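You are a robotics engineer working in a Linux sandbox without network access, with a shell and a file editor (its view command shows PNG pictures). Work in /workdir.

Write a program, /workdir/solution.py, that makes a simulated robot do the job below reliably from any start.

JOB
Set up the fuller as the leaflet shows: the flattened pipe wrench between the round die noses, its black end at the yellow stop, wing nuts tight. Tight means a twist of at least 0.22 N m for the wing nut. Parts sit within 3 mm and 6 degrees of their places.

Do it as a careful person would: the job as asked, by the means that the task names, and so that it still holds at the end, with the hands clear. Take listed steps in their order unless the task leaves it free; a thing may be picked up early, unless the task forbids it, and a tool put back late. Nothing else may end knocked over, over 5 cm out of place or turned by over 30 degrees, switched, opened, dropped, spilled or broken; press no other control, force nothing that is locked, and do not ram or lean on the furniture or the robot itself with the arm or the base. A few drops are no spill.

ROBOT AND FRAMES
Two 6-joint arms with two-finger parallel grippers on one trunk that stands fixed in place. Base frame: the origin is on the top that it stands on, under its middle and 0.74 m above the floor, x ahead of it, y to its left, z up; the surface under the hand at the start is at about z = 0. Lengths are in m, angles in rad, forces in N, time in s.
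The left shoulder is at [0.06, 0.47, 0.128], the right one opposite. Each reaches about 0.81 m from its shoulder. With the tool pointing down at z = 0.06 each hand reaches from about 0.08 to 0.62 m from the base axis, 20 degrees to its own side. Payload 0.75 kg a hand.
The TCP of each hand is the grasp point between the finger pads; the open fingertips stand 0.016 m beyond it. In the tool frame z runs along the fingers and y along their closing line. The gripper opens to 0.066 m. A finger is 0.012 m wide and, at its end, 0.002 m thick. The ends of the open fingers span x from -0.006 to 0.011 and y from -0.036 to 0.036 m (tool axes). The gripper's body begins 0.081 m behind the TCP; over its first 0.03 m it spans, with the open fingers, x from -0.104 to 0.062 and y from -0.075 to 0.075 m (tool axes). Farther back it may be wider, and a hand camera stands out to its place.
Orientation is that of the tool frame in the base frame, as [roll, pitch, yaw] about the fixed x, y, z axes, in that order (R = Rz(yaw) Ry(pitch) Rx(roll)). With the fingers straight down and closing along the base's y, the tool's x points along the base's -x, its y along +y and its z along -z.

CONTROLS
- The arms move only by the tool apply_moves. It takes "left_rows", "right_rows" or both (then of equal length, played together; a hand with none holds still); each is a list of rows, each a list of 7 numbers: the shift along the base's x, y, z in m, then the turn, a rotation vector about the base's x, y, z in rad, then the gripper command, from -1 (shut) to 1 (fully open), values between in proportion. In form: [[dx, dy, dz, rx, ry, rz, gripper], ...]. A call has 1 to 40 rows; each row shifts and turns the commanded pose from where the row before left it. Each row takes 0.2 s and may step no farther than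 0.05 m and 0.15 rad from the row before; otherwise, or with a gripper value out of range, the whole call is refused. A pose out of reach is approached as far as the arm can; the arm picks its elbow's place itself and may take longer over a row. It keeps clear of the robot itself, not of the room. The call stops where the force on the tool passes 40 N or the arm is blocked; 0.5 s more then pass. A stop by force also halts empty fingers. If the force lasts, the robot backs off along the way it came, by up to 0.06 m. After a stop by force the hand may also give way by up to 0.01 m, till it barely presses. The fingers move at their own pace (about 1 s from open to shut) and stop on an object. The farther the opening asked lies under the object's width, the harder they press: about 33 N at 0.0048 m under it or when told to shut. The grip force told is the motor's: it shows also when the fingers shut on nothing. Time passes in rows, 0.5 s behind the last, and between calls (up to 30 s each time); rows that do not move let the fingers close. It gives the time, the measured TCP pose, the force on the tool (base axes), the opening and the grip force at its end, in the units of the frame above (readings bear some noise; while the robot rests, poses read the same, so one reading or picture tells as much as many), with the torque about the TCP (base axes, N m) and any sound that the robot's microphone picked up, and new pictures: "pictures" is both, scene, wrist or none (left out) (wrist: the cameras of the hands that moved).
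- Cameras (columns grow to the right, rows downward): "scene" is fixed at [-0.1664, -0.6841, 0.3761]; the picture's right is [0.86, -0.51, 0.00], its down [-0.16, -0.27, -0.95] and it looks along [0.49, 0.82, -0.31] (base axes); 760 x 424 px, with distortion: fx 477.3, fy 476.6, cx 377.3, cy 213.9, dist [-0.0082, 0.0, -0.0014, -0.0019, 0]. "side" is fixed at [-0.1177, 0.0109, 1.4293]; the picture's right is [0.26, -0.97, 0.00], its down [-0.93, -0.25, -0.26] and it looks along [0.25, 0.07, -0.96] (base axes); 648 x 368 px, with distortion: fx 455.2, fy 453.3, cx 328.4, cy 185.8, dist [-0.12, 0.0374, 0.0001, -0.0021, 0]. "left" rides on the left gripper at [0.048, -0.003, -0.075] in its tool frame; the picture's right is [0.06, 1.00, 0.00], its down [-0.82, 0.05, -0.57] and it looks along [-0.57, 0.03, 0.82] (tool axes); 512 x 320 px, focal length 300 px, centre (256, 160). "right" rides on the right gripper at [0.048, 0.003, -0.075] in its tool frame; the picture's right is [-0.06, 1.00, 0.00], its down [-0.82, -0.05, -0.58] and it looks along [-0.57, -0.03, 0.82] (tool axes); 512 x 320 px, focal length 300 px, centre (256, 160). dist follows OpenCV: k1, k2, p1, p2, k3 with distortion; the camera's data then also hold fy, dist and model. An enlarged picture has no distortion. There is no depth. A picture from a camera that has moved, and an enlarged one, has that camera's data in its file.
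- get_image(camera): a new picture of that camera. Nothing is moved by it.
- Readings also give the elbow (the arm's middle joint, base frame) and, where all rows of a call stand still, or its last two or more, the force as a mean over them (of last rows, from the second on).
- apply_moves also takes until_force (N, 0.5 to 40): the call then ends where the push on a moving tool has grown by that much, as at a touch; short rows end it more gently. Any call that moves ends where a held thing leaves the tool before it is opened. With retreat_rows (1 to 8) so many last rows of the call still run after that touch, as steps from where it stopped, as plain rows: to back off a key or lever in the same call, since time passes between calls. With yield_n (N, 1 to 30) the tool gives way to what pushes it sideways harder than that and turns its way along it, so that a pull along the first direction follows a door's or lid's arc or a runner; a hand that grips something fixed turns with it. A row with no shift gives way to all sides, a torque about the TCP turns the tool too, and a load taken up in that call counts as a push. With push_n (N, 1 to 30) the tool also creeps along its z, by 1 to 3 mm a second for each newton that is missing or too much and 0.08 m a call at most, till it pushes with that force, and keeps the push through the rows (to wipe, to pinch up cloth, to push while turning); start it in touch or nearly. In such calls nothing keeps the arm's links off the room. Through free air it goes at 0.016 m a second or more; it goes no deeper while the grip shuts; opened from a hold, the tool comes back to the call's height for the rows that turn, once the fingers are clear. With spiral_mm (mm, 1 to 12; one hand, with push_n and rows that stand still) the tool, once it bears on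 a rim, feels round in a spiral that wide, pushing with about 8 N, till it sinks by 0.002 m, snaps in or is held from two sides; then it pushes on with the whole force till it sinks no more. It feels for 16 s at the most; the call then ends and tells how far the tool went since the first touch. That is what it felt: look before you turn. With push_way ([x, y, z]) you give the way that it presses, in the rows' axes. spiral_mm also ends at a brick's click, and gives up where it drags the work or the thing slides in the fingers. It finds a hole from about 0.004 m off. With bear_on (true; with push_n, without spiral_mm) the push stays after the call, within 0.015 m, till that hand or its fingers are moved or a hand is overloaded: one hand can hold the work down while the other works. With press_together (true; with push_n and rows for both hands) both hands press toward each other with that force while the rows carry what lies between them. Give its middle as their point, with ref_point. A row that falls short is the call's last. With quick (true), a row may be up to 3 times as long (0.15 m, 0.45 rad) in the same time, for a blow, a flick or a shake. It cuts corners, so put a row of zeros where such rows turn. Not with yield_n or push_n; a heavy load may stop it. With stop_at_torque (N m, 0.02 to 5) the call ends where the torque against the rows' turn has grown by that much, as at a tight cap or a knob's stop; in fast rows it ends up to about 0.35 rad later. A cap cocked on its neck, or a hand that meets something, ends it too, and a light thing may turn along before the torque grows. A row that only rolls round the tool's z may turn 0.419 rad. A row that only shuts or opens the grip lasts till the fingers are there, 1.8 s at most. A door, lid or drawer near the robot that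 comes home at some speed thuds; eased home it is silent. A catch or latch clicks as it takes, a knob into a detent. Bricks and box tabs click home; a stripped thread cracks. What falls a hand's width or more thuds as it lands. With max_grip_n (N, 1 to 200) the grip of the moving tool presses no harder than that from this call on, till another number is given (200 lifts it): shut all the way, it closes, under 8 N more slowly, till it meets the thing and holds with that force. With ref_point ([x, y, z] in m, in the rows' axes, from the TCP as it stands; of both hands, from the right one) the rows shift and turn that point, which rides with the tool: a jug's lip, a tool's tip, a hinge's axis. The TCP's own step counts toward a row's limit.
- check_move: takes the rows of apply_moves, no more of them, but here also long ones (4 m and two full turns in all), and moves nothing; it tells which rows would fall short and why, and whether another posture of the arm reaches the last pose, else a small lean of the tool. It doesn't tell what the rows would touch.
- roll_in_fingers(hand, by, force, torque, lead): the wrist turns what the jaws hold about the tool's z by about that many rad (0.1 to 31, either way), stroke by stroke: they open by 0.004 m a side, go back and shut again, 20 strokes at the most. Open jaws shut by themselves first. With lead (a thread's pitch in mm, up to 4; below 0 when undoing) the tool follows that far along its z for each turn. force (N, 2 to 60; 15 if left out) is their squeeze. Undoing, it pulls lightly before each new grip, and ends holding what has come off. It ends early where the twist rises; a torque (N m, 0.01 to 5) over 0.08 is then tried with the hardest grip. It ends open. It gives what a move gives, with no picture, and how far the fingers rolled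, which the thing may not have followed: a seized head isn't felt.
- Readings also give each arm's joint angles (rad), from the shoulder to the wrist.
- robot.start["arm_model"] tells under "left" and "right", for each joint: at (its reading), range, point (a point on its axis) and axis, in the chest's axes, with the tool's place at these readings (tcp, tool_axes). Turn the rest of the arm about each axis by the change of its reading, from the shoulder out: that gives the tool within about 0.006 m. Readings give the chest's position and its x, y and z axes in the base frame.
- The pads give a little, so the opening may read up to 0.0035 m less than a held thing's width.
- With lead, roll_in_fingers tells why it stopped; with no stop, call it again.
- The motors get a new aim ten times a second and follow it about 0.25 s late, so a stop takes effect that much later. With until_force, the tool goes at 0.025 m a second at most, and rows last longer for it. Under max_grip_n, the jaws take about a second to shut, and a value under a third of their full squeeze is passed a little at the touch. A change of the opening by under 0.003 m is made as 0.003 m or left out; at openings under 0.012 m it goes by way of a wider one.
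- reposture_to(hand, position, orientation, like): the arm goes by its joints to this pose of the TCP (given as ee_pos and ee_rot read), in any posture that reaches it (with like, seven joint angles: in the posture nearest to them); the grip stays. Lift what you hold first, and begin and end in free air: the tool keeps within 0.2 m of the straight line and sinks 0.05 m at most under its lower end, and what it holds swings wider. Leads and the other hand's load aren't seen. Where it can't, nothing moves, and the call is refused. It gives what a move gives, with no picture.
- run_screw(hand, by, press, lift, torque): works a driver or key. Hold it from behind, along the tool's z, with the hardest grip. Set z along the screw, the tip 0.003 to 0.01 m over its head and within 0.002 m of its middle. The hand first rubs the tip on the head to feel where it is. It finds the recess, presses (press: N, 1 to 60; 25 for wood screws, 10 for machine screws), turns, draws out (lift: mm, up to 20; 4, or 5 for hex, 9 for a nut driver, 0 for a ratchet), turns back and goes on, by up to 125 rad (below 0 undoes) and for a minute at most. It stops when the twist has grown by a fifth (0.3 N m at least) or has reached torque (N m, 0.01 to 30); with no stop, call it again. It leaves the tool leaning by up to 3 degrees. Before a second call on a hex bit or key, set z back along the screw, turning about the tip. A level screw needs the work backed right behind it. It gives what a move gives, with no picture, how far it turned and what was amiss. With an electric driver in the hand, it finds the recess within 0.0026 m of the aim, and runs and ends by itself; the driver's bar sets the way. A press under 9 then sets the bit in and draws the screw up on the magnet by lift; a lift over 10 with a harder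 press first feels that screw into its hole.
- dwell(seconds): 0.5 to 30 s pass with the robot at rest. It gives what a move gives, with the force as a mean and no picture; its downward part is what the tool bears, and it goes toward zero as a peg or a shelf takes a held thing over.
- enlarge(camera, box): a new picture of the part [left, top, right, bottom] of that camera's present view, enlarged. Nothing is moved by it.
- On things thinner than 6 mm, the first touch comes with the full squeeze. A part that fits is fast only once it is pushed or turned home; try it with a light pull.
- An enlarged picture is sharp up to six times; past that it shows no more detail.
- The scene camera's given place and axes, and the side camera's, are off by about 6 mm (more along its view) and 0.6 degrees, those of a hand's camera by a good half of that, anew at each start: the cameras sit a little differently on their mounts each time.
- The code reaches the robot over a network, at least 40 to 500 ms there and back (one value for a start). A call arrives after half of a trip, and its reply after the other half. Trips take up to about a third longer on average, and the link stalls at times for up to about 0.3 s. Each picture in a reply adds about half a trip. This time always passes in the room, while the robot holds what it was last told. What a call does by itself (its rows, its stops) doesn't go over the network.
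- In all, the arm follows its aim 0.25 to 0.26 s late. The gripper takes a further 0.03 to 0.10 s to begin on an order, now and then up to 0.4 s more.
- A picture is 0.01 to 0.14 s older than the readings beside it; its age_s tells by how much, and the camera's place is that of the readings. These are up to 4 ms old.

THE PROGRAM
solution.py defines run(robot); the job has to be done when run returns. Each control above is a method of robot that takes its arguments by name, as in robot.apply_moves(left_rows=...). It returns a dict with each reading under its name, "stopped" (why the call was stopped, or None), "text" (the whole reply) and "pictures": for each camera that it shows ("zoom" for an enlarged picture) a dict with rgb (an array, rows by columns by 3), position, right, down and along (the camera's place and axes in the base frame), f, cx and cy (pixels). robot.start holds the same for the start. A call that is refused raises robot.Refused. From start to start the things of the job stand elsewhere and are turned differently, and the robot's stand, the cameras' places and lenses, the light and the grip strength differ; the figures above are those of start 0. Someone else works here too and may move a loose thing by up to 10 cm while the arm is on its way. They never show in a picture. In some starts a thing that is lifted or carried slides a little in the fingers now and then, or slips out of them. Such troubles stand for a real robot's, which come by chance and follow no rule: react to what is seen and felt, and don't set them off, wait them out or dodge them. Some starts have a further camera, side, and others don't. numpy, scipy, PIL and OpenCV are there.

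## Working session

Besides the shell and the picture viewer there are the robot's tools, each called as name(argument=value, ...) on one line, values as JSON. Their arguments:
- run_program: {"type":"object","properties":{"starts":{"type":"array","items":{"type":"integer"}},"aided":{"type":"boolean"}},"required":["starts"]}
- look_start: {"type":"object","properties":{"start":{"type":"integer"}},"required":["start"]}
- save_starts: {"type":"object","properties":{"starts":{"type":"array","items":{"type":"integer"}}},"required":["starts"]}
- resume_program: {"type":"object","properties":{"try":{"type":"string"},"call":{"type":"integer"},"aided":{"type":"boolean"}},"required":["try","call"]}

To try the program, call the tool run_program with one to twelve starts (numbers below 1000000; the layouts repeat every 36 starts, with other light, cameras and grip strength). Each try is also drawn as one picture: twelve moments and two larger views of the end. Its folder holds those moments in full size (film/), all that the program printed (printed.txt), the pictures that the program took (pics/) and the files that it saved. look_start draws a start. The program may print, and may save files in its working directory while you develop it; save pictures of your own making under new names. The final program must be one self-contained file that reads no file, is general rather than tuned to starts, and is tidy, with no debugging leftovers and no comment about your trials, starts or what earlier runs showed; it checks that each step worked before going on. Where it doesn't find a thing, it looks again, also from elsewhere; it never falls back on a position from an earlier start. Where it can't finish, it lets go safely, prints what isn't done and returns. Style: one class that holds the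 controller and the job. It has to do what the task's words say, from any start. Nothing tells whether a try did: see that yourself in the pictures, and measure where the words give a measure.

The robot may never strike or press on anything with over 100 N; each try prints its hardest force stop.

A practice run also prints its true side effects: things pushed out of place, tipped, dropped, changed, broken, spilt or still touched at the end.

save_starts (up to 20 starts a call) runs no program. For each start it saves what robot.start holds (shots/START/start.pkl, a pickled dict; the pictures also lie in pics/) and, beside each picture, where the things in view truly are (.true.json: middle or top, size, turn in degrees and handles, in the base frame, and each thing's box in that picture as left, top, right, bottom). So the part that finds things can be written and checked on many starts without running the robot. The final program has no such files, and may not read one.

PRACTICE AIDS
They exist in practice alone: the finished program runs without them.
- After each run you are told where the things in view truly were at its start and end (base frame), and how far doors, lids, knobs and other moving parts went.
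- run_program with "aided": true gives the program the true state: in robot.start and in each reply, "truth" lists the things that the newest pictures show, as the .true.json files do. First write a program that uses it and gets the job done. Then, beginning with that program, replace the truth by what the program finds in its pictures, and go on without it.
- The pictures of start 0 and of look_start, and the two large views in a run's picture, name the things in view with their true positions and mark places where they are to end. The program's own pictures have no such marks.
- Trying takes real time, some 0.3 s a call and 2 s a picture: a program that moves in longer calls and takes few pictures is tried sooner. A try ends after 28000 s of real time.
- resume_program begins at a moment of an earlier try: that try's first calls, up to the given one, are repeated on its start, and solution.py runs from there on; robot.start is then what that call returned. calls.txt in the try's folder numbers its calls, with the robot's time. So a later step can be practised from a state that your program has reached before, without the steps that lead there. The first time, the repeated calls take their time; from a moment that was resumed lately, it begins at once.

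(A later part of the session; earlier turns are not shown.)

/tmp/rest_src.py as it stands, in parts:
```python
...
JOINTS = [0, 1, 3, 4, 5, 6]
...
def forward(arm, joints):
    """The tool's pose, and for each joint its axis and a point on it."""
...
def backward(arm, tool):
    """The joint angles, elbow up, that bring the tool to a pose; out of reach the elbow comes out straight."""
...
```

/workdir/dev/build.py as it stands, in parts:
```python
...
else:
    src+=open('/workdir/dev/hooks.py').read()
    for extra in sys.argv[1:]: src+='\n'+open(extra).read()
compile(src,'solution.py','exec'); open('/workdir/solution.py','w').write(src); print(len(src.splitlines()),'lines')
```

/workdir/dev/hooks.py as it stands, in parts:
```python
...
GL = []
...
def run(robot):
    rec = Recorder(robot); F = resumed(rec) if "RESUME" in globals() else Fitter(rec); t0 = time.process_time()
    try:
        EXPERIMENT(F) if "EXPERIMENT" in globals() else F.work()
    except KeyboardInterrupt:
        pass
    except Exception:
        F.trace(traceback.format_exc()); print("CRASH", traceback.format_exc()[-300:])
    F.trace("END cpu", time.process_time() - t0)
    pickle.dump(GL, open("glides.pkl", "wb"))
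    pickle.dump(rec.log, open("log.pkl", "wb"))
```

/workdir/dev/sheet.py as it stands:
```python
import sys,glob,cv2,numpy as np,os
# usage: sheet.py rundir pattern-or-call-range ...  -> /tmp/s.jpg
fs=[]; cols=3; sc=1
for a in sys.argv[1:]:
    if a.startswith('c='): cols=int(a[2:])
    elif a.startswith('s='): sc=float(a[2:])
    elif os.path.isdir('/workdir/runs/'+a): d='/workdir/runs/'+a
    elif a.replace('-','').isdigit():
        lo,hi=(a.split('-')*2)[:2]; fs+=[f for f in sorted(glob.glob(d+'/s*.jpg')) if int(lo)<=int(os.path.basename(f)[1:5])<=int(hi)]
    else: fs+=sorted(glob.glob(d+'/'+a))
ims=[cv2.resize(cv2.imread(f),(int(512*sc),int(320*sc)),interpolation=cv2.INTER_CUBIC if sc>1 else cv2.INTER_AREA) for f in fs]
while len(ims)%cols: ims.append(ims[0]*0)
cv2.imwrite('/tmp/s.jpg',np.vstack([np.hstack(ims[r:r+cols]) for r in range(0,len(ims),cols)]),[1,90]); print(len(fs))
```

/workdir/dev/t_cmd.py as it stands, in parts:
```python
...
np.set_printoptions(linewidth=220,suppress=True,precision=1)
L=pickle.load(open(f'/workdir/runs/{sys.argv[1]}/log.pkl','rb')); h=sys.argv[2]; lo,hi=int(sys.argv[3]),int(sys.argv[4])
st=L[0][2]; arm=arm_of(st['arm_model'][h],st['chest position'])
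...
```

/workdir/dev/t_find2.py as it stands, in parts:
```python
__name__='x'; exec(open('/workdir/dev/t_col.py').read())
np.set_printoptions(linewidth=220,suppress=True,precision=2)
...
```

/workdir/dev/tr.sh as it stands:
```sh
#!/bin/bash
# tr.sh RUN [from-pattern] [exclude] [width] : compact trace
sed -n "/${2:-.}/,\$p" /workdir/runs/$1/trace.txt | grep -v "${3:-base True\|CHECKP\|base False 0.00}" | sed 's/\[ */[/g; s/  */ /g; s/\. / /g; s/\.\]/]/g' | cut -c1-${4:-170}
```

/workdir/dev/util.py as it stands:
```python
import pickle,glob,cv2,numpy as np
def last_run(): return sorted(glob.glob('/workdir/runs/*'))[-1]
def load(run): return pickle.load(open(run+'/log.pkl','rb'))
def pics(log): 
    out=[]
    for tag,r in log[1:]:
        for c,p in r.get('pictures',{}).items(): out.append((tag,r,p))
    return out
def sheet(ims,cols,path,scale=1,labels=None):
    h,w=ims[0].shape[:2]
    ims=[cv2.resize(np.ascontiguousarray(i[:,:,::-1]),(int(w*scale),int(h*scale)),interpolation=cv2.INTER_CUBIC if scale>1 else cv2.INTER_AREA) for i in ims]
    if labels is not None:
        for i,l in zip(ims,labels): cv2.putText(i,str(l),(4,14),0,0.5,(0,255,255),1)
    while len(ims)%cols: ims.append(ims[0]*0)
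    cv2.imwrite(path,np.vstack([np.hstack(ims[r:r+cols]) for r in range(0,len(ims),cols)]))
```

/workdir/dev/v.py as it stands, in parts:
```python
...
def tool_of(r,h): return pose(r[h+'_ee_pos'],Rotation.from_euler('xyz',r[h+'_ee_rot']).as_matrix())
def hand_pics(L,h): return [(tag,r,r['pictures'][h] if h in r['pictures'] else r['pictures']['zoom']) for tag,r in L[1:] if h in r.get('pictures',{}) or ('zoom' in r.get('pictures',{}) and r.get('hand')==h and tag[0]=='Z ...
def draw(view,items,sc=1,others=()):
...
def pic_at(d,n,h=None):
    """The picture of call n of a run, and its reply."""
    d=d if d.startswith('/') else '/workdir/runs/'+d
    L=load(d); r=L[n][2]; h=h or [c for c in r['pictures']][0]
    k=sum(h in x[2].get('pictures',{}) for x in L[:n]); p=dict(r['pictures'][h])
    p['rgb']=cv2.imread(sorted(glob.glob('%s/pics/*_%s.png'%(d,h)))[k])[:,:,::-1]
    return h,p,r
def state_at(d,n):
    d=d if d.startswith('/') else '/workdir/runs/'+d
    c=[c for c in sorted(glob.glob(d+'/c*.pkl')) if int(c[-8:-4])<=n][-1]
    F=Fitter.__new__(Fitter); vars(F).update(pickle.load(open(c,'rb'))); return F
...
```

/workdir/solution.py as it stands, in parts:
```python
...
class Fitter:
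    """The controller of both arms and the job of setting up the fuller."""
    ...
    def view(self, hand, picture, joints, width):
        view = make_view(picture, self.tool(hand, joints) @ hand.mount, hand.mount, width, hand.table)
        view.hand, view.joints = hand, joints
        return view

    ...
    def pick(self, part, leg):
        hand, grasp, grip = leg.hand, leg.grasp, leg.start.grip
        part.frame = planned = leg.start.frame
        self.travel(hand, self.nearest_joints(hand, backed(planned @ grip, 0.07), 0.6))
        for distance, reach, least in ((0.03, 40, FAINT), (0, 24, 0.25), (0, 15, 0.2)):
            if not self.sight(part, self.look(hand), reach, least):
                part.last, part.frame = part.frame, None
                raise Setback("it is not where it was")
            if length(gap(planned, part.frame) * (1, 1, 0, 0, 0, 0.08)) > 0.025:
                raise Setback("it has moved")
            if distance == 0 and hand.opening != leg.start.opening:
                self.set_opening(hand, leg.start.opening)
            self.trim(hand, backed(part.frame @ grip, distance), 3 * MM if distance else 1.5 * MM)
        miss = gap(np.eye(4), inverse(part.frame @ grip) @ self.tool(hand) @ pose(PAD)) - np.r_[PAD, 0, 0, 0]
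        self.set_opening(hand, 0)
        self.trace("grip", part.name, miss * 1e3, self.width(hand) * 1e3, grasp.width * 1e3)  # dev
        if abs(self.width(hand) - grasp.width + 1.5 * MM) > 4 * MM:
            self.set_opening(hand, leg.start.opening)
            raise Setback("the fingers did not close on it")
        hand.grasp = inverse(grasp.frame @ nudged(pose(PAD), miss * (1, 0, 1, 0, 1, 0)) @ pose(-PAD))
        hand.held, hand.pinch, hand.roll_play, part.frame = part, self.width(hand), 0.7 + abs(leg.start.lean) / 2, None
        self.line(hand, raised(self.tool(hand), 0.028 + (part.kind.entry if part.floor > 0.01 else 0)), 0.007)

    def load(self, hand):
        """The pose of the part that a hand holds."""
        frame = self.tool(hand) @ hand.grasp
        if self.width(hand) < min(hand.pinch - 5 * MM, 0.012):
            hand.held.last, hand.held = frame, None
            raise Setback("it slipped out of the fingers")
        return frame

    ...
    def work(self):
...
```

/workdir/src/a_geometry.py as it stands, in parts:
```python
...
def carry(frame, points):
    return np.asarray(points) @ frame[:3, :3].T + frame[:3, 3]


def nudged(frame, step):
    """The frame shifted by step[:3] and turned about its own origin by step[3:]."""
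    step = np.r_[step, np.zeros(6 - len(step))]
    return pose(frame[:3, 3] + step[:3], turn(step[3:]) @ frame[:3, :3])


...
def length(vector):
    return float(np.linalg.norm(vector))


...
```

View /tmp/s.jpg

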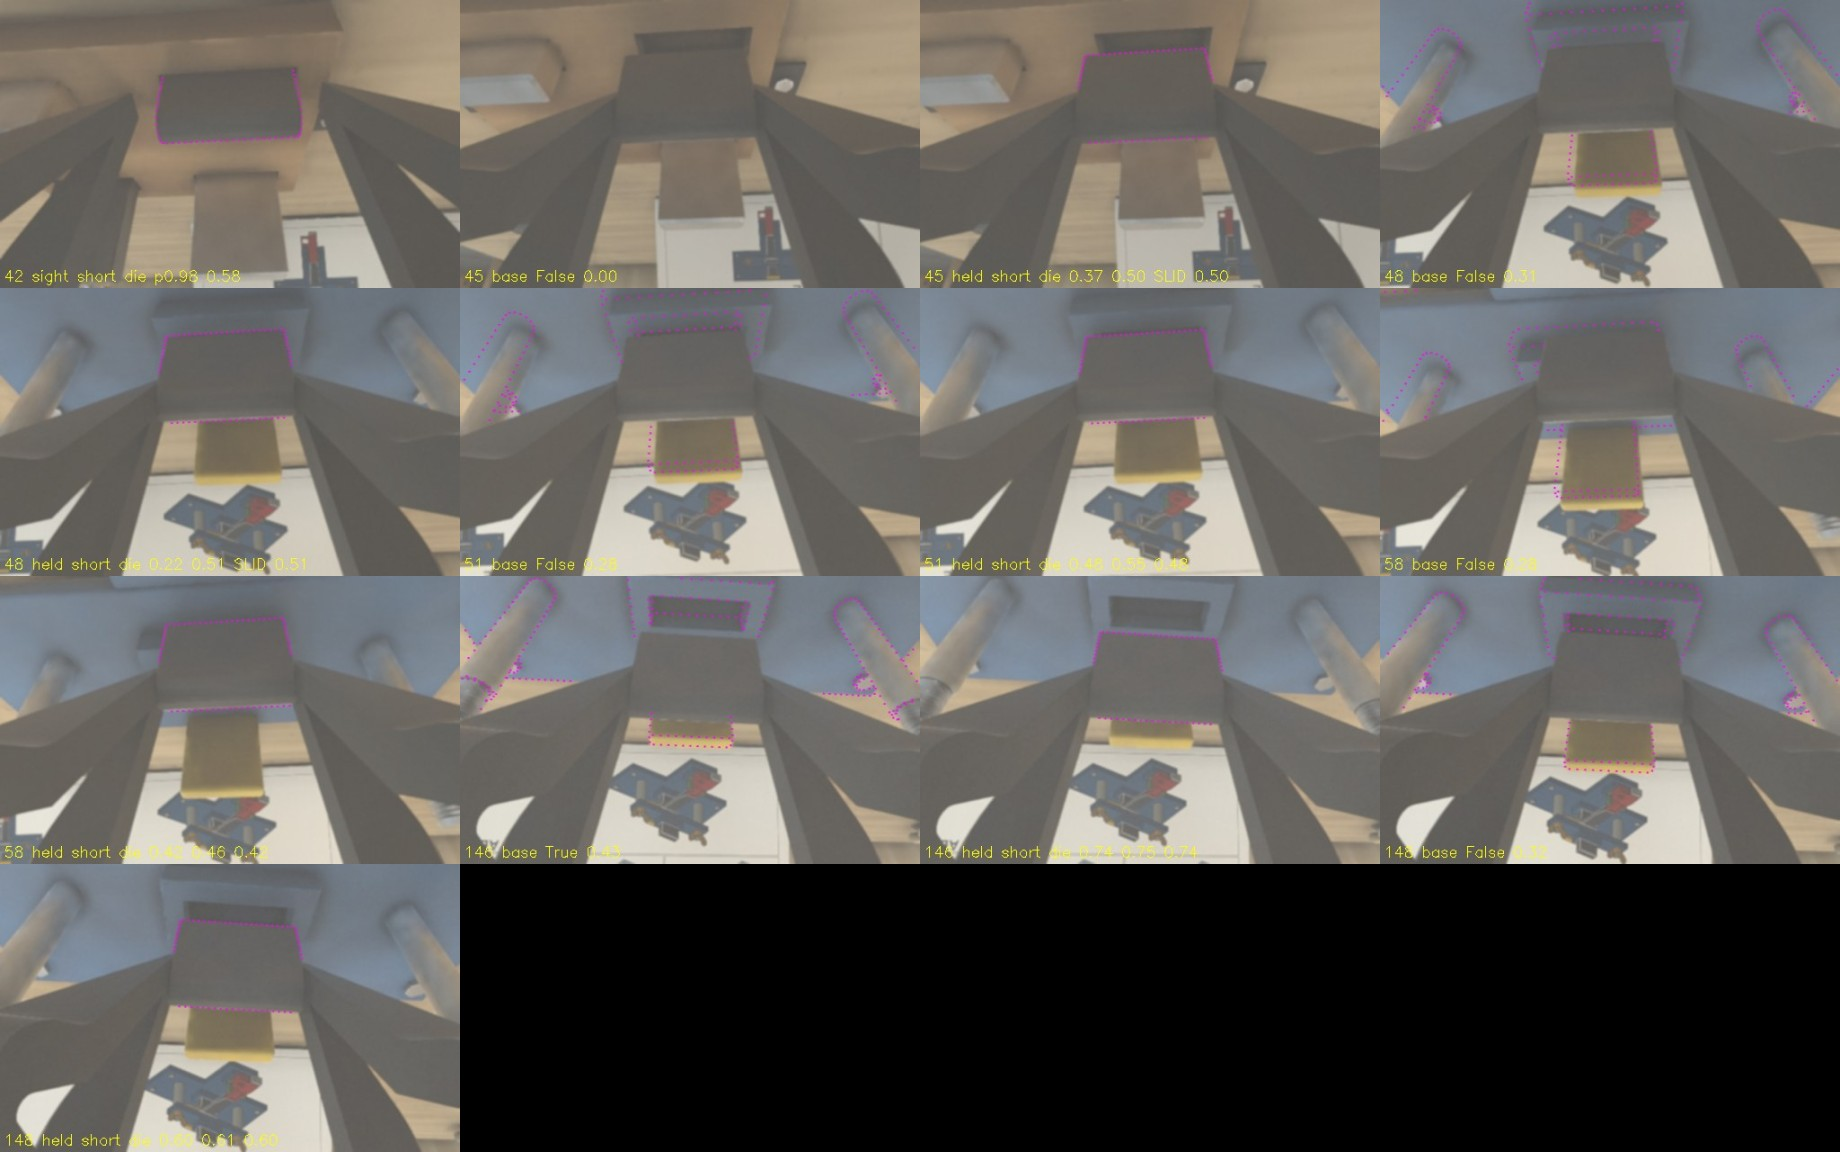

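```bash
cd /workdir && cat > dev/replay.py <<'EOF'
# replay a run's own solution.py on its logged replies; dump the light state at every look
import sys,pickle,glob,cv2,os,copy
for d in sys.argv[1:]:
    d='/workdir/runs/'+d; G={'__name__':'x'}; exec(open(d+'/solution.py').read(),G); np=G['np']
    L=pickle.load(open(d+'/log.pkl','rb')); files={h:sorted(glob.glob('%s/pics/*_%s.png'%(d,h))) for h in('left','right','scene','side')}
    class Fake:
        Refused=RuntimeError
        def __init__(s): s.n=0; s.start=s.full(0)
        def full(s,n):
            r=dict(L[n][2]); r['pictures']={c:dict(p,rgb=cv2.imread(files[c].pop(0))[:,:,::-1].copy()) for c,p in r.get('pictures',{}).items()}; return r
        def __getattr__(s,name):
            def call(**kw):
                s.n+=1
                if s.n>=len(L) or L[s.n][0]!=name: print(d,'ends at',s.n,len(L)); raise KeyboardInterrupt
                return s.full(s.n)
            return call
    Fi=G['Fitter']; Fi.trace=Fi.snap=Fi.checkpoint=Fi.glide_log=lambda *a:None; S={}
    look=Fi.look
    def look2(F,hand):
        v=look(F,hand)
        S[F.robot.n]=dict(errors=F.errors.copy(),doubt=F.doubt.copy(),things=[{k:copy.copy(x) for k,x in vars(t).items() if k in('frame','floor','seat','leeway','tight','last')} for t in F.things],
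            hands=[dict(grasp=h.grasp,held=h.held and [p is h.held for p in F.parts].index(True),pinch=getattr(h,'pinch',0),roll_play=getattr(h,'roll_play',1),joints=h.joints,opening=h.opening) for h in F.hands],
            by=sys._getframe(1).f_code.co_name)
        return v
    Fi.look=look2
    try: Fi(Fake()).work()
    except KeyboardInterrupt: pass
    pickle.dump(S,open(d+'/states.pkl','wb')); print(d,len(S),flush=True)
EOF
python3 - <<'EOF'
s=open('/workdir/dev/hooks.py').read()
s=s.replace("GL = []\n",'''GL = []
import copy, sys
STATES = {}
_look = Fitter.look
def _look2(F, hand):
    v = _look(F, hand)
    STATES[F.robot.n] = dict(errors=F.errors.copy(), doubt=F.doubt.copy(), things=[{k: copy.copy(x) for k, x in vars(t).items() if k in ('frame', 'floor', 'seat', 'leeway', 'tight', 'last')} for t in F.things],
        hands=[dict(grasp=h.grasp, held=h.held and [p is h.held for p in F.parts].index(True), pinch=getattr(h, 'pinch', 0), roll_play=getattr(h, 'roll_play', 1), joints=h.joints, opening=h.opening) for h in F.hands],
        by=sys._getframe(1).f_code.co_name)
    return v
Fitter.look = _look2
''')
s=s.replace('''    pickle.dump(GL, open("glides.pkl", "wb"))\n''','''    pickle.dump(GL, open("glides.pkl", "wb")); pickle.dump(STATES, open("states.pkl", "wb"))\n''')
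open('/workdir/dev/hooks.py','w').write(s)
EOF
cat >> dev/v.py <<'EOF'
_C={}
def exact(d,n):
    """The state and the view at the look of call n."""
    import copy
    d=d if d.startswith('/') else '/workdir/runs/'+d
    if d not in _C: _C.clear(); _C[d]=(pickle.load(open(d+'/states.pkl','rb')),state_at(d,9999),load(d),{h:sorted(glob.glob('%s/pics/*_%s.png'%(d,h))) for h in('left','right')})
    S,F,L,files=_C[d]; s=copy.deepcopy(S[n]); F.errors,F.doubt=s['errors'],s['doubt']; F.snap=F.trace=lambda *a:None
    for t,x in zip(F.things,s['things']): vars(t).update(x)
    for h,x in zip(F.hands,s['hands']): vars(h).update(x); h.held=None if x['held'] is None else F.parts[x['held']]
    r=F.now=L[n][2]; h=list(r['pictures'])[0]; hand=F.hands[h=='right']; p=dict(r['pictures'][h])
    p['rgb']=cv2.imread(files[h][sum(h in x[2].get('pictures',{}) for x in L[:n])])[:,:,::-1]
    v=F.view(hand,p,hand.joints,r[h+'_width']); v.raw=p['rgb']; v.by=s['by']; return F,v
def looks(d): return {n:s['by'] for n,s in pickle.load(open('/workdir/runs/'+d+'/states.pkl','rb')).items()}
EOF
(timeout 570 python3 dev/replay.py 024_start46 024_start48 024_start61 & timeout 570 python3 dev/replay.py 024_start38 024_start36 024_start41; wait)
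```

```text
/workdir/runs/024_start38 104
Not done: wing nut, long die (wing nut: the nut does not show on its stud).
/workdir/runs/024_start46 119
/workdir/runs/024_start36 110
/workdir/runs/024_start48 101
/workdir/runs/024_start61 97
```

```bash
cd /workdir && dev/tr.sh 024_start38 "^2[01][0-9] " "base False 0.00\|CHECKP\|base True" 190 | head -64
```

```text
200 355s lower [-0.5 -0.2 51.1 5.2 -4.2 2.8] [1.2 1 2.4]
201 356s lower [-0.4 -0.5 38.8 6.1 -5.9 2.8] [1 0.6 2.2]
202 358s lower [-0.5 -0.1 27 5.8 -5.9 6.2] [1.3 0.6 2.7]
203 359s lower [-0.2 0 15.2 5.7 -5.9 7.5] [1.3 0.8 2.8]
204 361s lower [-0.1 0.1 2.3 6 -6 2 ] [1.5 0.7 2.5]
204 361s seated [-0.1 0.1 2.3 6 -6 2 ]
208 366s SITS sleeve 0.63 0.72 SLID off 2.3 0.72 [-0.1 0.1 -2.2 -9.6 -4.4 0 ]
210 366s LEG guide right 1.89 True 55.60 30.00
213 375s sight guide p0.81 0.60 [0.2 6.3 1.3 3.1 3.8 -13.2]
216 379s sight guide p0.83 0.61 [0.1 0.2 -0.1 -0.5 -0.4 1.8]
218 382s sight guide p0.79 0.51 [0 -0.5 0.3 1.9 -0.4 -2.2]
221 386s grip guide [0.3 0.4 2.2 -0.1 0.6 0.9] 55.70 55.60
223 389s held guide 0.61 0.62 0.61 [-0.6 -0.1 0.6 1.7 0 -1.1]
225 392s stopped stopped in row 7 (right hand): the force on the tool passed its limit at 40 N (the readings are from after the stop); the commanded pose is now the measured one
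225 392s SETBACK the way was blocked
227 394s stopped stopped in row 3 (right hand): the force on the tool passed its limit at 40 N (the readings are from after the stop); the commanded pose is now the measured one
229 396s stopped stopped in row 4 (right hand): the force on the tool passed its limit at 40 N (the readings are from after the stop); the commanded pose is now the measured one
231 398s stopped stopped in row 4 (right hand): the force on the tool passed its limit at 40 N (the readings are from after the stop); the commanded pose is now the measured one
231 398s guide []
233 400s stopped stopped in row 3 (right hand): the force on the tool passed its limit at 40 N (the readings are from after the stop); the commanded pose is now the measured one
235 402s stopped stopped in row 5 (right hand): the force on the tool passed its limit at 40 N (the readings are from after the stop); the commanded pose is now the measured one
235 402s guide []
265 465s guide [(0.04, [263.0, -13.0, 17.0], -0.0)]
295 519s guide [(0.16, [611.0, 510.0, 26.0], -1.0), (0.13, [415.0, -257.0, 17.0], 0.1)]
295 519s SETBACK it is nowhere to be seen
298 527s held guide 0.62 0.63 0.62 [-0.4 -0 0.3 -0.5 -3.2 -0.7]
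300 530s lower [0.6 1.4 -0.2 12.4 -1.2 0.2] [-0.3 -1 5.9]
306 536s LEG guide right 2.55 True 25.60 0.00
309 542s sight guide p0.86 0.62 [-0.6 -0.7 0.5 -4.2 3.7 -1.4]
312 546s sight guide p0.85 0.56 [0.3 0.1 -0.1 -1.9 -2.3 1.7]
317 552s sight guide p0.79 0.48 [-0.2 -0 -0.2 -2.4 1.8 -1.3]
318 554s grip guide [-0.7 -0.5 0.5 1.1 -1 -3.6] 25.70 25.60
320 556s held guide 0.57 0.57 0.57 [-0 -0.1 0.2 -2.9 -1 -0 ]
323 563s held guide 0.55 0.55 0.55 [0 0 0.2 -1.4 -1.2 0.4]
323 563s hover [0.6 1.1 46.9 -5.7 20.3 -10.8]
328 568s held guide 0.52 0.52 0.52 [-0 0 0.1 -0.6 -0.5 -0.3]
328 568s hover [-0.8 -0.1 37.2 2.2 -1.5 0 ]
332 574s lower [-0.7 0.6 22.6 4.3 0.5 -1.8] [-0.4 1 -2.5]
333 575s lower [-0.9 0.1 9.2 4.4 -4.3 2.3] [1.1 2.8 -1 ]
334 577s lower [-0.5 0.5 0.1 10.7 -7 0.8] [2.2 1.6 6.2]
334 577s seated [-0.5 0.5 0.1 10.7 -7 0.8]
338 582s SITS guide 0.53 0.54 off 1.0 0.53 [-0.5 0.1 0.5 -4.7 -4.9 -0.2]
340 582s LEG wing nut right 0.40 True 20.40 0.00
343 592s sight wing nut p0.86 0.61 [-3.7 3.6 0.7 -2.2 1 -18.6]
345 595s sight wing nut p0.78 0.49 [-0.5 -0.1 0 -4.6 2.2 0 ]
348 599s sight wing nut p0.60 0.34 [0.2 -0.1 0.2 -3.9 2.2 2.7]
349 600s grip wing nut [-0.7 0.4 0.5 -2 -6.7 1.2] 19.80 20.40
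351 603s held wing nut 0.40 0.40 0.40 [-0 0.1 -0.1 1.7 1.6 0.4]
354 610s held wing nut 0.38 0.39 0.38 [-0.1 -0 -0.2 0.3 -1.2 -0.2]
354 610s hover [0.3 -1.7 26.8 1 -1.1 -1.6]
357 614s held wing nut 0.37 0.38 0.37 [0 0 -0.1 -0.3 -1 0.1]
357 614s hover [-0.6 -0.1 14.8 -3.8 1.2 -7.5]
362 620s lower [-0.1 0.3 0.8 8.5 -1 10.2] [0.4 2.9 4.8]
362 620s seated [-0.1 0.3 0.8 8.5 -1 10.2]
366 625s SITS wing nut 0.59 0.61 off 0.6 0.59 [-0 -0.2 0.6 -0.4 0.5 8 ]
369 633s nut 86.8 0.62 [0 -0.2 -0.2 1.4 -0 12 ]
372 645s stroke 1 3.13 True 0.14 19.80 [4.8 -0.2 0.1]
375 650s nut 86.1 0.59 [0 -0.1 0.1 -0.1 -0.5 -8.1]
377 660s stroke 2 3.13 True 0.16 19.80 [5.7 0 -0.4]
380 666s nut 85.1 0.59 [0 -0.2 -0.2 1.5 0.2 -8.7]
382 671s stroke 3 3.13 True 0.13 19.80 [6.5 0.3 0.4]
385 676s nut 84.9 0.58 [0 -0.2 0.5 1.9 -0.1 -12.1]
388 682s stroke 4 3.13 True 0.11 19.80 [5.5 0.1 -1.3]
391 688s nut 84.2 0.58 [0.1 -0.1 0 1.5 0.3 -5.4]
```

```bash
cd /workdir && cat > dev/calls.py <<'EOF'
exec(open('/workdir/dev/v.py').read())
np.set_printoptions(linewidth=220,suppress=True,precision=3)
L=load('/workdir/runs/'+sys.argv[1])
for n in range(int(sys.argv[2]),int(sys.argv[3])+1):
    name,kw,r=L[n]; h=[k[:-5] for k in kw if k.endswith('_rows')]; h=h[0] if h else kw.get('hand','left')
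    if name=='check_move': print(n,'check',h,len(kw[h+'_rows']),r['text'][:90]); continue
    print(n,name[:5],h[0],len(kw.get(h+'_rows',[])),np.array(r[h+'_ee_pos']),'F',np.array(r[h+'_ft_force']),'w %.1f'%(r[h+'_width']*1e3),np.array(r[h+'_joint angles'])[JOINTS],(r['stopped'] or '')[:50])
EOF
python3 dev/calls.py 024_start38 218 236; python3 dev/sheet.py 024_start38 213-223 c=3; grep -n "" runs/024_start38/printed.txt | head
```

```text
218 apply r 1 [0.218 0.183 0.034] F [ -4.1 -17.    0.6] w 66.0 [ 1.274  0.988  0.702  0.243  0.99  -0.417] 
219 apply r 1 [0.218 0.183 0.031] F [ 4.6 16.5  1.4] w 66.0 [ 1.274  0.988  0.712  0.243  0.981 -0.417] 
220 apply r 1 [0.218 0.182 0.031] F [ 5.6 18.9 -0.3] w 66.0 [ 1.272  0.984  0.719  0.246  0.977 -0.421] 
221 apply r 1 [0.219 0.181 0.032] F [ 2.6 10.9 -0.6] w 55.7 [ 1.271  0.979  0.726  0.253  0.974 -0.429] 
222 apply r 5 [0.218 0.177 0.04 ] F [ 1.7  3.4 -9.7] w 55.7 [ 1.271  0.977  0.691  0.241  1.044 -0.408] 
223 apply r 1 [0.218 0.177 0.041] F [ 1.6  5.2 -9.5] w 55.7 [ 1.269  0.977  0.691  0.241  1.044 -0.408] 
224 check right 8 every row is in reach
225 apply r 24 [0.217 0.158 0.111] F [-1.2 -2.1 -3.7] w 55.7 [ 1.267  0.97   0.443  0.195  1.374 -0.314] stopped in row 7 (right hand): the force on the to
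226 check right 8 every row is in reach
227 apply r 22 [0.213 0.146 0.082] F [ -6.3 -20.5  -6.6] w 55.7 [ 1.267  0.974  0.52   0.195  1.382 -0.314] stopped in row 3 (right hand): the force on the to
228 check right 12 every row is in reach
229 apply r 32 [0.209 0.134 0.079] F [ 0.7  2.  -1.7] w 55.7 [ 1.267  0.976  0.515  0.192  1.447 -0.304] stopped in row 4 (right hand): the force on the to
230 check right 8 every row is in reach
231 apply r 20 [0.205 0.12  0.07 ] F [-2.5 -7.2 -4. ] w 55.7 [ 1.267  0.976  0.538  0.19   1.503 -0.295] stopped in row 4 (right hand): the force on the to
232 check right 12 every row is in reach
233 apply r 30 [0.201 0.106 0.059] F [-3.  -9.4 -4.7] w 55.7 [ 1.267  0.974  0.569  0.188  1.546 -0.288] stopped in row 3 (right hand): the force on the to
234 check right 8 every row is in reach
235 apply r 22 [0.195 0.086 0.08 ] F [ 1.7  3.3 -3.3] w 55.7 [ 1.267  0.951  0.545  0.187  1.677 -0.274] stopped in row 5 (right hand): the force on the to
236 check right 12 every row is in reach
5
```

View /tmp/s.jpg

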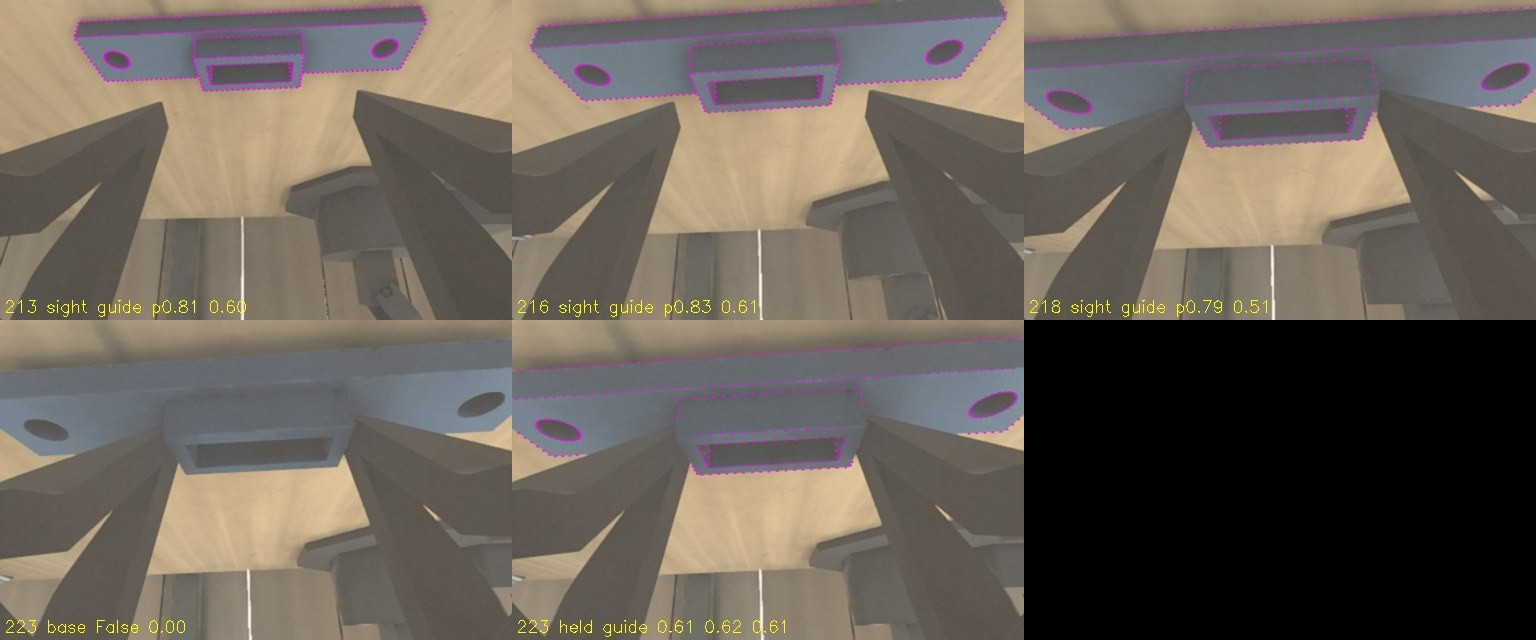

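```bash
cd /workdir && cat > /tmp/a.py <<'EOF'
exec(open('/workdir/dev/v.py').read())
np.set_printoptions(linewidth=220,suppress=True,precision=3)
F=state_at('024_start38',999); arm=F.hands[0].arm
for j in (0.3,0.42,0.5,0.55,0.6,0.65,0.7,0.8,0.9):
    T=forward(arm,np.array([0,0.8,j,0,1,0]))[0]; print(j,round(length(carry(T,arm.wrist)-arm.points[1]),4),end='; ')
print()
for d in sorted(glob.glob('/workdir/runs/02[14]_*')):
    L=load(d); R=[]; stops=[]
    for n,(name,kw,r) in enumerate(L):
        if name!='apply_moves': continue
        h=[k[:-5] for k in kw if k.endswith('_rows')][0]; j=r[h+'_joint angles'][3]; f=r[h+'_ft_force']
        R.append((j,np.hypot(*f[:2])))
        if 'passed its limit' in (r['stopped'] or ''): stops.append((n,round(j,2)))
    R=np.array(R); print(d[-11:],'min j %.2f'%R[:,0].min(),[ '%.0f(%d)'%(R[(R[:,0]>a)&(R[:,0]<=b),1].max(initial=0),((R[:,0]>a)&(R[:,0]<=b)).sum()) for a,b in((0,.45),(.45,.55),(.55,.65),(.65,.8),(.8,1),(1,1.5))],stops)
EOF
python3 /tmp/a.py
```

```text
0.3 0.6051; 0.42 0.6021; 0.5 0.5989; 0.55 0.5964; 0.6 0.5936; 0.65 0.5903; 0.7 0.5868; 0.8 0.5785; 0.9 0.5687; 
/021_start0 min j 0.60 ['0(0)', '0(0)', '4(2)', '22(12)', '23(27)', '21(3900)'] []
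/021_start1 min j 1.11 ['0(0)', '0(0)', '0(0)', '0(0)', '0(0)', '13(31)'] []
/021_start2 min j 0.42 ['12(2)', '0(0)', '0(0)', '10(2)', '13(10)', '12(32)'] []
021_start20 min j 0.84 ['0(0)', '0(0)', '0(0)', '0(0)', '18(58)', '15(96)'] []
021_start25 min j 0.43 ['16(1)', '0(0)', '0(0)', '19(3)', '19(50)', '18(3117)'] []
021_start29 min j 0.82 ['0(0)', '0(0)', '0(0)', '0(0)', '16(40)', '19(3819)'] []
/021_start4 min j 0.63 ['0(0)', '0(0)', '17(2)', '20(16)', '15(35)', '18(2945)'] []
/021_start5 min j 1.34 ['0(0)', '0(0)', '0(0)', '0(0)', '0(0)', '12(23)'] []
024_start36 min j 0.73 ['0(0)', '0(0)', '0(0)', '22(9)', '19(37)', '18(150)'] []
024_start37 min j 0.54 ['0(0)', '17(3)', '0(0)', '19(20)', '23(21)', '14(176)'] []
024_start38 min j 0.36 ['16(6)', '21(4)', '24(11)', '20(11)', '17(90)', '15(103)'] [(225, 0.44), (227, 0.52), (229, 0.52), (231, 0.54), (233, 0.57), (235, 0.55)]
024_start40 min j 0.31 ['21(9)', '19(5)', '0(0)', '18(7)', '17(20)', '18(277)'] []
024_start41 min j 0.54 ['0(0)', '21(2)', '1(2)', '20(23)', '21(63)', '21(129)'] []
024_start42 min j 0.67 ['0(0)', '0(0)', '0(0)', '22(7)', '18(34)', '16(184)'] []
024_start44 min j 0.79 ['0(0)', '0(0)', '0(0)', '14(4)', '15(17)', '12(16)'] []
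024_start45 min j 0.61 ['0(0)', '0(0)', '1(1)', '21(7)', '22(61)', '18(257)'] []
024_start46 min j 0.49 ['0(0)', '16(2)', '0(0)', '21(43)', '21(72)', '15(133)'] []
024_start48 min j 0.67 ['0(0)', '0(0)', '0(0)', '25(19)', '19(106)', '16(93)'] []
024_start56 min j 0.82 ['0(0)', '0(0)', '0(0)', '0(0)', '19(69)', '15(250)'] []
024_start61 min j 0.77 ['0(0)', '0(0)', '0(0)', '16(3)', '16(61)', '21(259)'] []
```

```bash
cd /workdir && cat > /tmp/a.py <<'EOF'
exec(open('/workdir/dev/v.py').read())
np.set_printoptions(linewidth=220,suppress=True,precision=3)
F=state_at('024_start38',999); arm=F.hands[1].arm; L=load('/workdir/runs/024_start38')
for n in (225,227,233):
    T=tool_of(L[n-2][2] if 'right_ee_pos' in L[n-2][2] else L[n-3][2],'right'); print(n,T[:3,3],backward(arm,T))
    for row in L[n][1]['right_rows'][:9]:
        T=nudged(T,np.array(row[:6])); print('   ',T[:3,3],backward(arm,T))
    print(L[n][2]['text'][:900])
EOF
python3 /tmp/a.py; ls runs/024_start38/film
```

```text
225 [0.218 0.177 0.041] [ 1.27   0.978  0.69   0.241  1.045 -0.408]
    [0.216 0.173 0.07 ] [ 1.27   0.938  0.669  0.235  1.105 -0.393]
    [0.214 0.168 0.099] [ 1.27   0.896  0.651  0.23   1.164 -0.381]
    [0.212 0.161 0.128] [ 1.271  0.854  0.635  0.224  1.221 -0.37 ]
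    [0.209 0.152 0.156] [ 1.271  0.81   0.622  0.219  1.278 -0.358]
    [0.209 0.152 0.156] [ 1.271  0.81   0.622  0.219  1.278 -0.358]
    [0.221 0.14  0.15 ] [ 1.258  0.783  0.681  0.18   1.274 -0.252]
    [0.231 0.129 0.148] [ 1.249  0.751  0.736  0.142  1.267 -0.147]
    [0.241 0.117 0.147] [ 1.24   0.719  0.794  0.103  1.259 -0.043]
    [0.25  0.104 0.146] [1.231 0.685 0.853 0.065 1.25  0.061]
t: 392.3
left_ee_pos: [0.2497, 0.5073, 0.2386]
left_ee_rot: [-3.133, 0.063, -1.78]
left_ft_force: [-0.2, 0.4, -0.3]
left_moment: [0.02, -0.01, 0.02]
left_width: 0.0659
left_grip_force: 0.0
left_joint angles: [-0.136, -0.571, 0.0, 2.056, -0.056, 1.627, 1.22]
left_elbow: [-0.0509, 0.455, 0.4132]
right_ee_pos: [0.2169, 0.1579, 0.1109]
right_ee_rot: [3.058, 0.396, -1.583]
right_ft_force: [-1.2, -2.1, -3.7]
right_moment: [-0.2, 0.01, -0.07]
right_width: 0.0557
right_grip_force: 33.0
right_joint angles: [1.267, 0.97, 0.0, 0.443, 0.195, 1.374, -0.314]
right_elbow: [0.1441, -0.2019, 0.2479]
right joints allow a turn about the tool's z of: [3.316, -2.793]
chest position: [-0.0001, 0.0, 0.128]
chest axes: [[1.0, 0.0, 0.0], [0.0, 1.0, 0.0], [0.0, 0.0, 1.0]]
stops so far: 1, the hardest at 40 N
stopped in row 7 (right hand): the force on the tool passed its limit at 40 N (the readings are from after
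227 [0.217 0.158 0.111] [ 1.267  0.968  0.449  0.195  1.37  -0.314]
    [0.213 0.147 0.139] [ 1.268  0.886  0.516  0.193  1.386 -0.307]
    [0.209 0.135 0.163] [ 1.269  0.814  0.57   0.192  1.404 -0.304]
    [0.209 0.135 0.163] [ 1.269  0.814  0.57   0.192  1.404 -0.304]
    [0.214 0.121 0.176] [ 1.249  0.72   0.704  0.209  1.358 -0.341]
    [0.215 0.104 0.186] [ 1.235  0.625  0.839  0.222  1.313 -0.368]
    [0.215 0.085 0.195] [ 1.221  0.53   0.976  0.235  1.267 -0.395]
    [0.214 0.063 0.202] [ 1.207  0.435  1.112  0.248  1.221 -0.421]
    [0.211 0.04  0.206] [ 1.193  0.341  1.249  0.261  1.175 -0.448]
    [0.208 0.015 0.207] [ 1.179  0.246  1.386  0.274  1.129 -0.475]
t: 394.4
left_ee_pos: [0.2496, 0.5073, 0.2386]
left_ee_rot: [-3.133, 0.063, -1.78]
left_ft_force: [0.4, -0.1, 0.1]
left_moment: [0.02, 0.01, -0.05]
left_width: 0.0659
left_grip_force: 0.1
left_joint angles: [-0.136, -0.571, 0.0, 2.056, -0.056, 1.627, 1.22]
left_elbow: [-0.0509, 0.455, 0.4132]
right_ee_pos: [0.2126, 0.1456, 0.0818]
right_ee_rot: [3.032, 0.313, -1.588]
right_ft_force: [-6.3, -20.5, -6.6]
right_moment: [0.11, 0.03, 0.0]
right_width: 0.0557
right_grip_force: 32.7
right_joint angles: [1.267, 0.974, 0.0, 0.52, 0.195, 1.382, -0.314]
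right_elbow: [0.1443, -0.201, 0.2481]
right joints allow a turn about the tool's z of: [3.316, -2.618]
chest position: [-0.0001, 0.0, 0.128]
chest axes: [[1.0, 0.0, 0.0], [0.0, 1.0, 0.0], [0.0, 0.0, 1.0]]
stops so far: 2, the hardest at 40 N
stopped in row 3 (right hand): the force on the tool passed its limit at 40 N (the readings are from after th
233 [0.205 0.12  0.07 ] [ 1.268  0.978  0.532  0.189  1.507 -0.292]
    [0.202 0.11  0.103] [ 1.269  0.907  0.557  0.187  1.551 -0.282]
    [0.198 0.1   0.132] [ 1.27   0.846  0.575  0.186  1.595 -0.275]
    [0.198 0.1   0.132] [ 1.27   0.846  0.575  0.186  1.595 -0.275]
    [0.231 0.081 0.145] [ 1.208  0.791  0.634  0.181  1.597 -0.28 ]
    [0.258 0.06  0.157] [ 1.152  0.737  0.692  0.175  1.599 -0.284]
    [0.283 0.038 0.169] [ 1.096  0.682  0.751  0.169  1.602 -0.287]
    [0.306 0.013 0.18 ] [ 1.04   0.628  0.809  0.164  1.604 -0.288]
    [ 0.327 -0.012  0.19 ] [ 0.984  0.574  0.867  0.158  1.607 -0.289]
    [ 0.345 -0.039  0.2  ] [ 0.928  0.52   0.925  0.153  1.609 -0.289]
t: 399.7
left_ee_pos: [0.2496, 0.5073, 0.2386]
left_ee_rot: [-3.133, 0.063, -1.78]
left_ft_force: [0.1, 0.1, -0.2]
left_moment: [0.0, -0.02, 0.0]
left_width: 0.0659
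left_grip_force: 0.0
left_joint angles: [-0.136, -0.571, 0.0, 2.056, -0.056, 1.627, 1.222]
left_elbow: [-0.0509, 0.455, 0.4132]
right_ee_pos: [0.201, 0.1056, 0.0594]
right_ee_rot: [2.976, 0.101, -1.595]
right_ft_force: [-3.0, -9.4, -4.7]
right_moment: [-0.07, -0.02, -0.05]
right_width: 0.0557
right_grip_force: 33.7
right_joint angles: [1.267, 0.974, 0.0, 0.569, 0.188, 1.546, -0.288]
right_elbow: [0.1441, -0.2011, 0.247]
right joints allow a turn about the tool's z of: [3.316, -2.618]
chest position: [-0.0001, 0.0, 0.128]
chest axes: [[1.0, 0.0, 0.0], [0.0, 1.0, 0.0], [0.0, 0.0, 1.0]]
stops so far: 5, the hardest at 40 N
stopped in row 3 (right hand): the force on the tool passed its limit at 40 N (the readings are from after 
00_0s.png
01_44s.png
02_98s.png
03_140s.png
04_207s.png
05_297s.png
06_368s.png
07_507s.png
08_695s.png
09_861s.png
10_1014s.png
11_1136s.png
```

```bash
cd /workdir && cat > /tmp/a.py <<'EOF'
exec(open('/workdir/dev/v.py').read())
import re
np.set_printoptions(linewidth=220,suppress=True,precision=3)
R=[]
for d in sorted(glob.glob('/workdir/runs/02[1-4]_*')):
    L=load(d)
    for l in open(d+'/trace.txt'):
        m=re.match(r'(\d+) \d+s grip (.*?) \[',l)
        if not m: continue
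        n=int(m[1]); h=[k[:-5] for k in L[n][1] if k.endswith('_rows')][0]
        if n+1>=len(L) or L[n+1][0]!='apply_moves': continue
        a,b=L[n][2],L[n+1][2]; rows=np.array(L[n+1][1][h+'_rows'])
        if rows[:,2].sum()<0.02: continue
        q=np.array(a[h+'_joint angles'])[JOINTS]; q2=np.array(b[h+'_joint angles'])[JOINTS]
        rad=np.hypot(a[h+'_ee_pos'][0]-.06,abs(a[h+'_ee_pos'][1]-(.47 if h=='left' else -.47)))
        rw=0.306*np.sin(q[1]+.197)+.3*np.sin(q[1]+q[2])
        R.append((m[2],round(rad,3),round(rw,3),d[-7:],h[0],round(q[2],2),round((b[h+'_ee_pos'][2]-a[h+'_ee_pos'][2]-rows[:,2].sum())*1e3,1),round(q2[1]-q[1],3),b[h+'_ft_force'][2]))
for name in ('guide','wrench','long die','sleeve'):
    X_=sorted(r for r in R if r[0]==name)
    for r in X_[:2]+X_[-9 if name in('guide','wrench') else -4:]: print(*r)
EOF
python3 /tmp/a.py
```

```text
guide 0.253 0.253 start36 l 2.4 -11.0 -0.061 -10.2
guide 0.254 0.256 _start0 l 2.4 -9.7 -0.061 -11.0
guide 0.381 0.323 start29 l 2.16 -10.7 -0.047 -11.6
guide 0.443 0.448 start20 l 1.62 -11.1 -0.035 1.2
guide 0.445 0.451 start20 l 1.6 -18.1 -0.013 -10.8
guide 0.451 0.452 start41 l 1.6 -23.2 -0.019 -10.5
guide 0.456 0.463 start56 l 1.54 -13.9 -0.016 -11.1
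guide 0.464 0.462 _start4 l 1.55 -23.4 -0.015 -11.6
guide 0.466 0.463 start40 l 1.54 -14.2 -0.016 -11.4
guide 0.571 0.551 start48 r 0.98 -17.8 -0.002 -11.0
guide 0.671 0.58 start38 r 0.73 -23.9 -0.002 -9.7
wrench 0.173 0.187 start37 l 2.64 -7.0 -0.096 -10.4
wrench 0.178 0.193 _start1 l 2.63 -7.2 -0.092 -9.4
wrench 0.374 0.407 start42 l 1.83 -16.7 -0.03 -11.0
wrench 0.377 0.401 _start4 l 1.87 -15.1 -0.043 -10.8
wrench 0.378 0.401 _start4 l 1.87 -14.6 -0.037 -10.8
wrench 0.38 0.391 start40 l 1.9 -14.1 -0.034 -11.1
wrench 0.38 0.392 _start4 l 1.9 -16.7 -0.039 -11.6
wrench 0.38 0.394 _start4 l 1.89 -12.7 -0.038 -11.0
wrench 0.38 0.394 _start4 l 1.9 -15.8 -0.045 -10.6
wrench 0.381 0.402 _start4 l 1.87 -17.2 -0.036 -11.2
wrench 0.386 0.399 _start4 l 1.87 -26.5 -0.026 -9.8
long die 0.276 0.273 start41 r 2.28 -6.9 -0.047 -7.6
long die 0.279 0.278 start37 r 2.26 -10.8 -0.047 -6.7
long die 0.346 0.415 start61 r 1.74 -13.3 -0.028 -7.6
long die 0.347 0.406 start40 r 1.78 -7.1 -0.033 -7.3
long die 0.347 0.418 start56 r 1.74 -13.4 -0.026 -7.6
long die 0.393 0.327 start36 r 2.15 -15.5 -0.049 -9.7
sleeve 0.155 0.229 start38 r 2.47 -4.6 -0.077 -5.8
sleeve 0.158 0.201 start45 r 2.55 -3.7 -0.077 -4.5
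sleeve 0.534 0.443 _start0 r 1.69 -16.2 -0.042 -6.4
sleeve 0.534 0.522 start36 r 1.21 -19.2 -0.021 -5.6
sleeve 0.536 0.467 _start0 r 1.5 -2.1 -0.029 -5.6
sleeve 0.654 0.552 _start4 l 0.98 -24.2 -0.007 -5.3
```

```bash
cd /workdir && cat > /tmp/a.py <<'EOF'
exec(open('/workdir/dev/v.py').read())
import re
np.set_printoptions(linewidth=220,suppress=True,precision=3)
arms={h.name:h.arm for h in state_at('024_start38',999).hands}
for d in sorted(glob.glob('/workdir/runs/02[1-4]_*')):
    try: G=pickle.load(open(d+'/glides.pkl','rb'))
    except: continue
    out={}
    for g in G:
        name,s0,s2,s1,slack,a0,a1,q,touch,held,n=g
        if held in('guide','wrench'):
            T,_,P=forward(arms[name],s1); lever=sum(length((p-P[1])[:2]) for p in (P[2],P[4],T[:3,3]))
            if lever>1.3: out.setdefault(held,[]).append('%.2f:%+.3f/%+.3f'%(lever,s1[1]-s0[1],q[1]-s0[1]))
    for k,v in out.items(): print(d[-7:],k,' '.join(v[:9]))
EOF
python3 /tmp/a.py
```

```text
_start1 wrench 1.31:+1.072/+0.068
_start2 wrench 1.43:+0.976/+0.818
start37 guide 1.32:+0.541/+0.568 1.32:-0.030/-0.002 1.32:-0.028/-0.017 1.32:-0.011/-0.015 1.32:+0.005/-0.001 1.32:+0.004/-0.004 1.32:+0.008/+0.003 1.32:+0.004/-0.003 1.32:+0.007/+0.001
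start38 wrench 1.43:+0.903/+0.955 1.42:-0.089/-0.056 1.42:-0.033/-0.038 1.43:+0.035/-0.002 1.43:+0.037/+0.041 1.43:-0.010/-0.000 1.43:-0.010/+0.000 1.43:-0.010/-0.009 1.43:-0.002/+0.001
start38 guide 1.53:-0.019/-0.002
start41 guide 1.32:+0.271/+0.279 1.32:-0.018/-0.001 1.32:-0.017/-0.007 1.32:-0.011/-0.004 1.32:-0.006/-0.014 1.32:+0.009/-0.001 1.32:+0.010/+0.000 1.32:+0.010/+0.005 1.32:+0.005/+0.003
start42 wrench 1.31:+0.021/+0.012 1.31:+0.009/+0.003 1.31:+0.006/+0.002 1.30:+0.001/+0.006 1.30:-0.005/-0.001 1.30:-0.004/+0.001 1.30:-0.005/-0.001 1.30:-0.001/-0.005
start42 guide 1.34:+0.847/+0.891 1.34:-0.052/-0.024 1.34:-0.028/-0.020 1.34:-0.008/-0.010 1.34:+0.008/-0.002 1.34:+0.009/+0.001 1.34:+0.008/+0.003 1.34:+0.005/+0.001 1.34:+0.003/+0.005
start45 wrench 1.30:+0.716/+0.736 1.31:+0.025/+0.001 1.31:+0.024/+0.026 1.31:-0.002/+0.002 1.31:-0.004/+0.001 1.31:-0.008/-0.002 1.31:-0.006/-0.002 1.31:-0.004/+0.001 1.31:-0.005/+0.001
start45 guide 1.34:+0.417/+0.459 1.34:-0.047/-0.008 1.34:-0.040/-0.028 1.34:-0.011/-0.016 1.34:+0.004/-0.001 1.34:+0.005/-0.001 1.34:+0.007/+0.001 1.34:+0.005/-0.000 1.34:+0.005/-0.000
start48 wrench 1.39:+0.790/+0.841 1.38:-0.063/-0.055 1.39:+0.014/+0.001 1.39:+0.013/-0.002 1.39:+0.015/+0.014 1.39:-0.007/+0.002 1.39:-0.009/-0.001 1.39:-0.008/-0.006 1.39:-0.002/-0.002
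start48 guide 1.38:-0.024/-0.001
```

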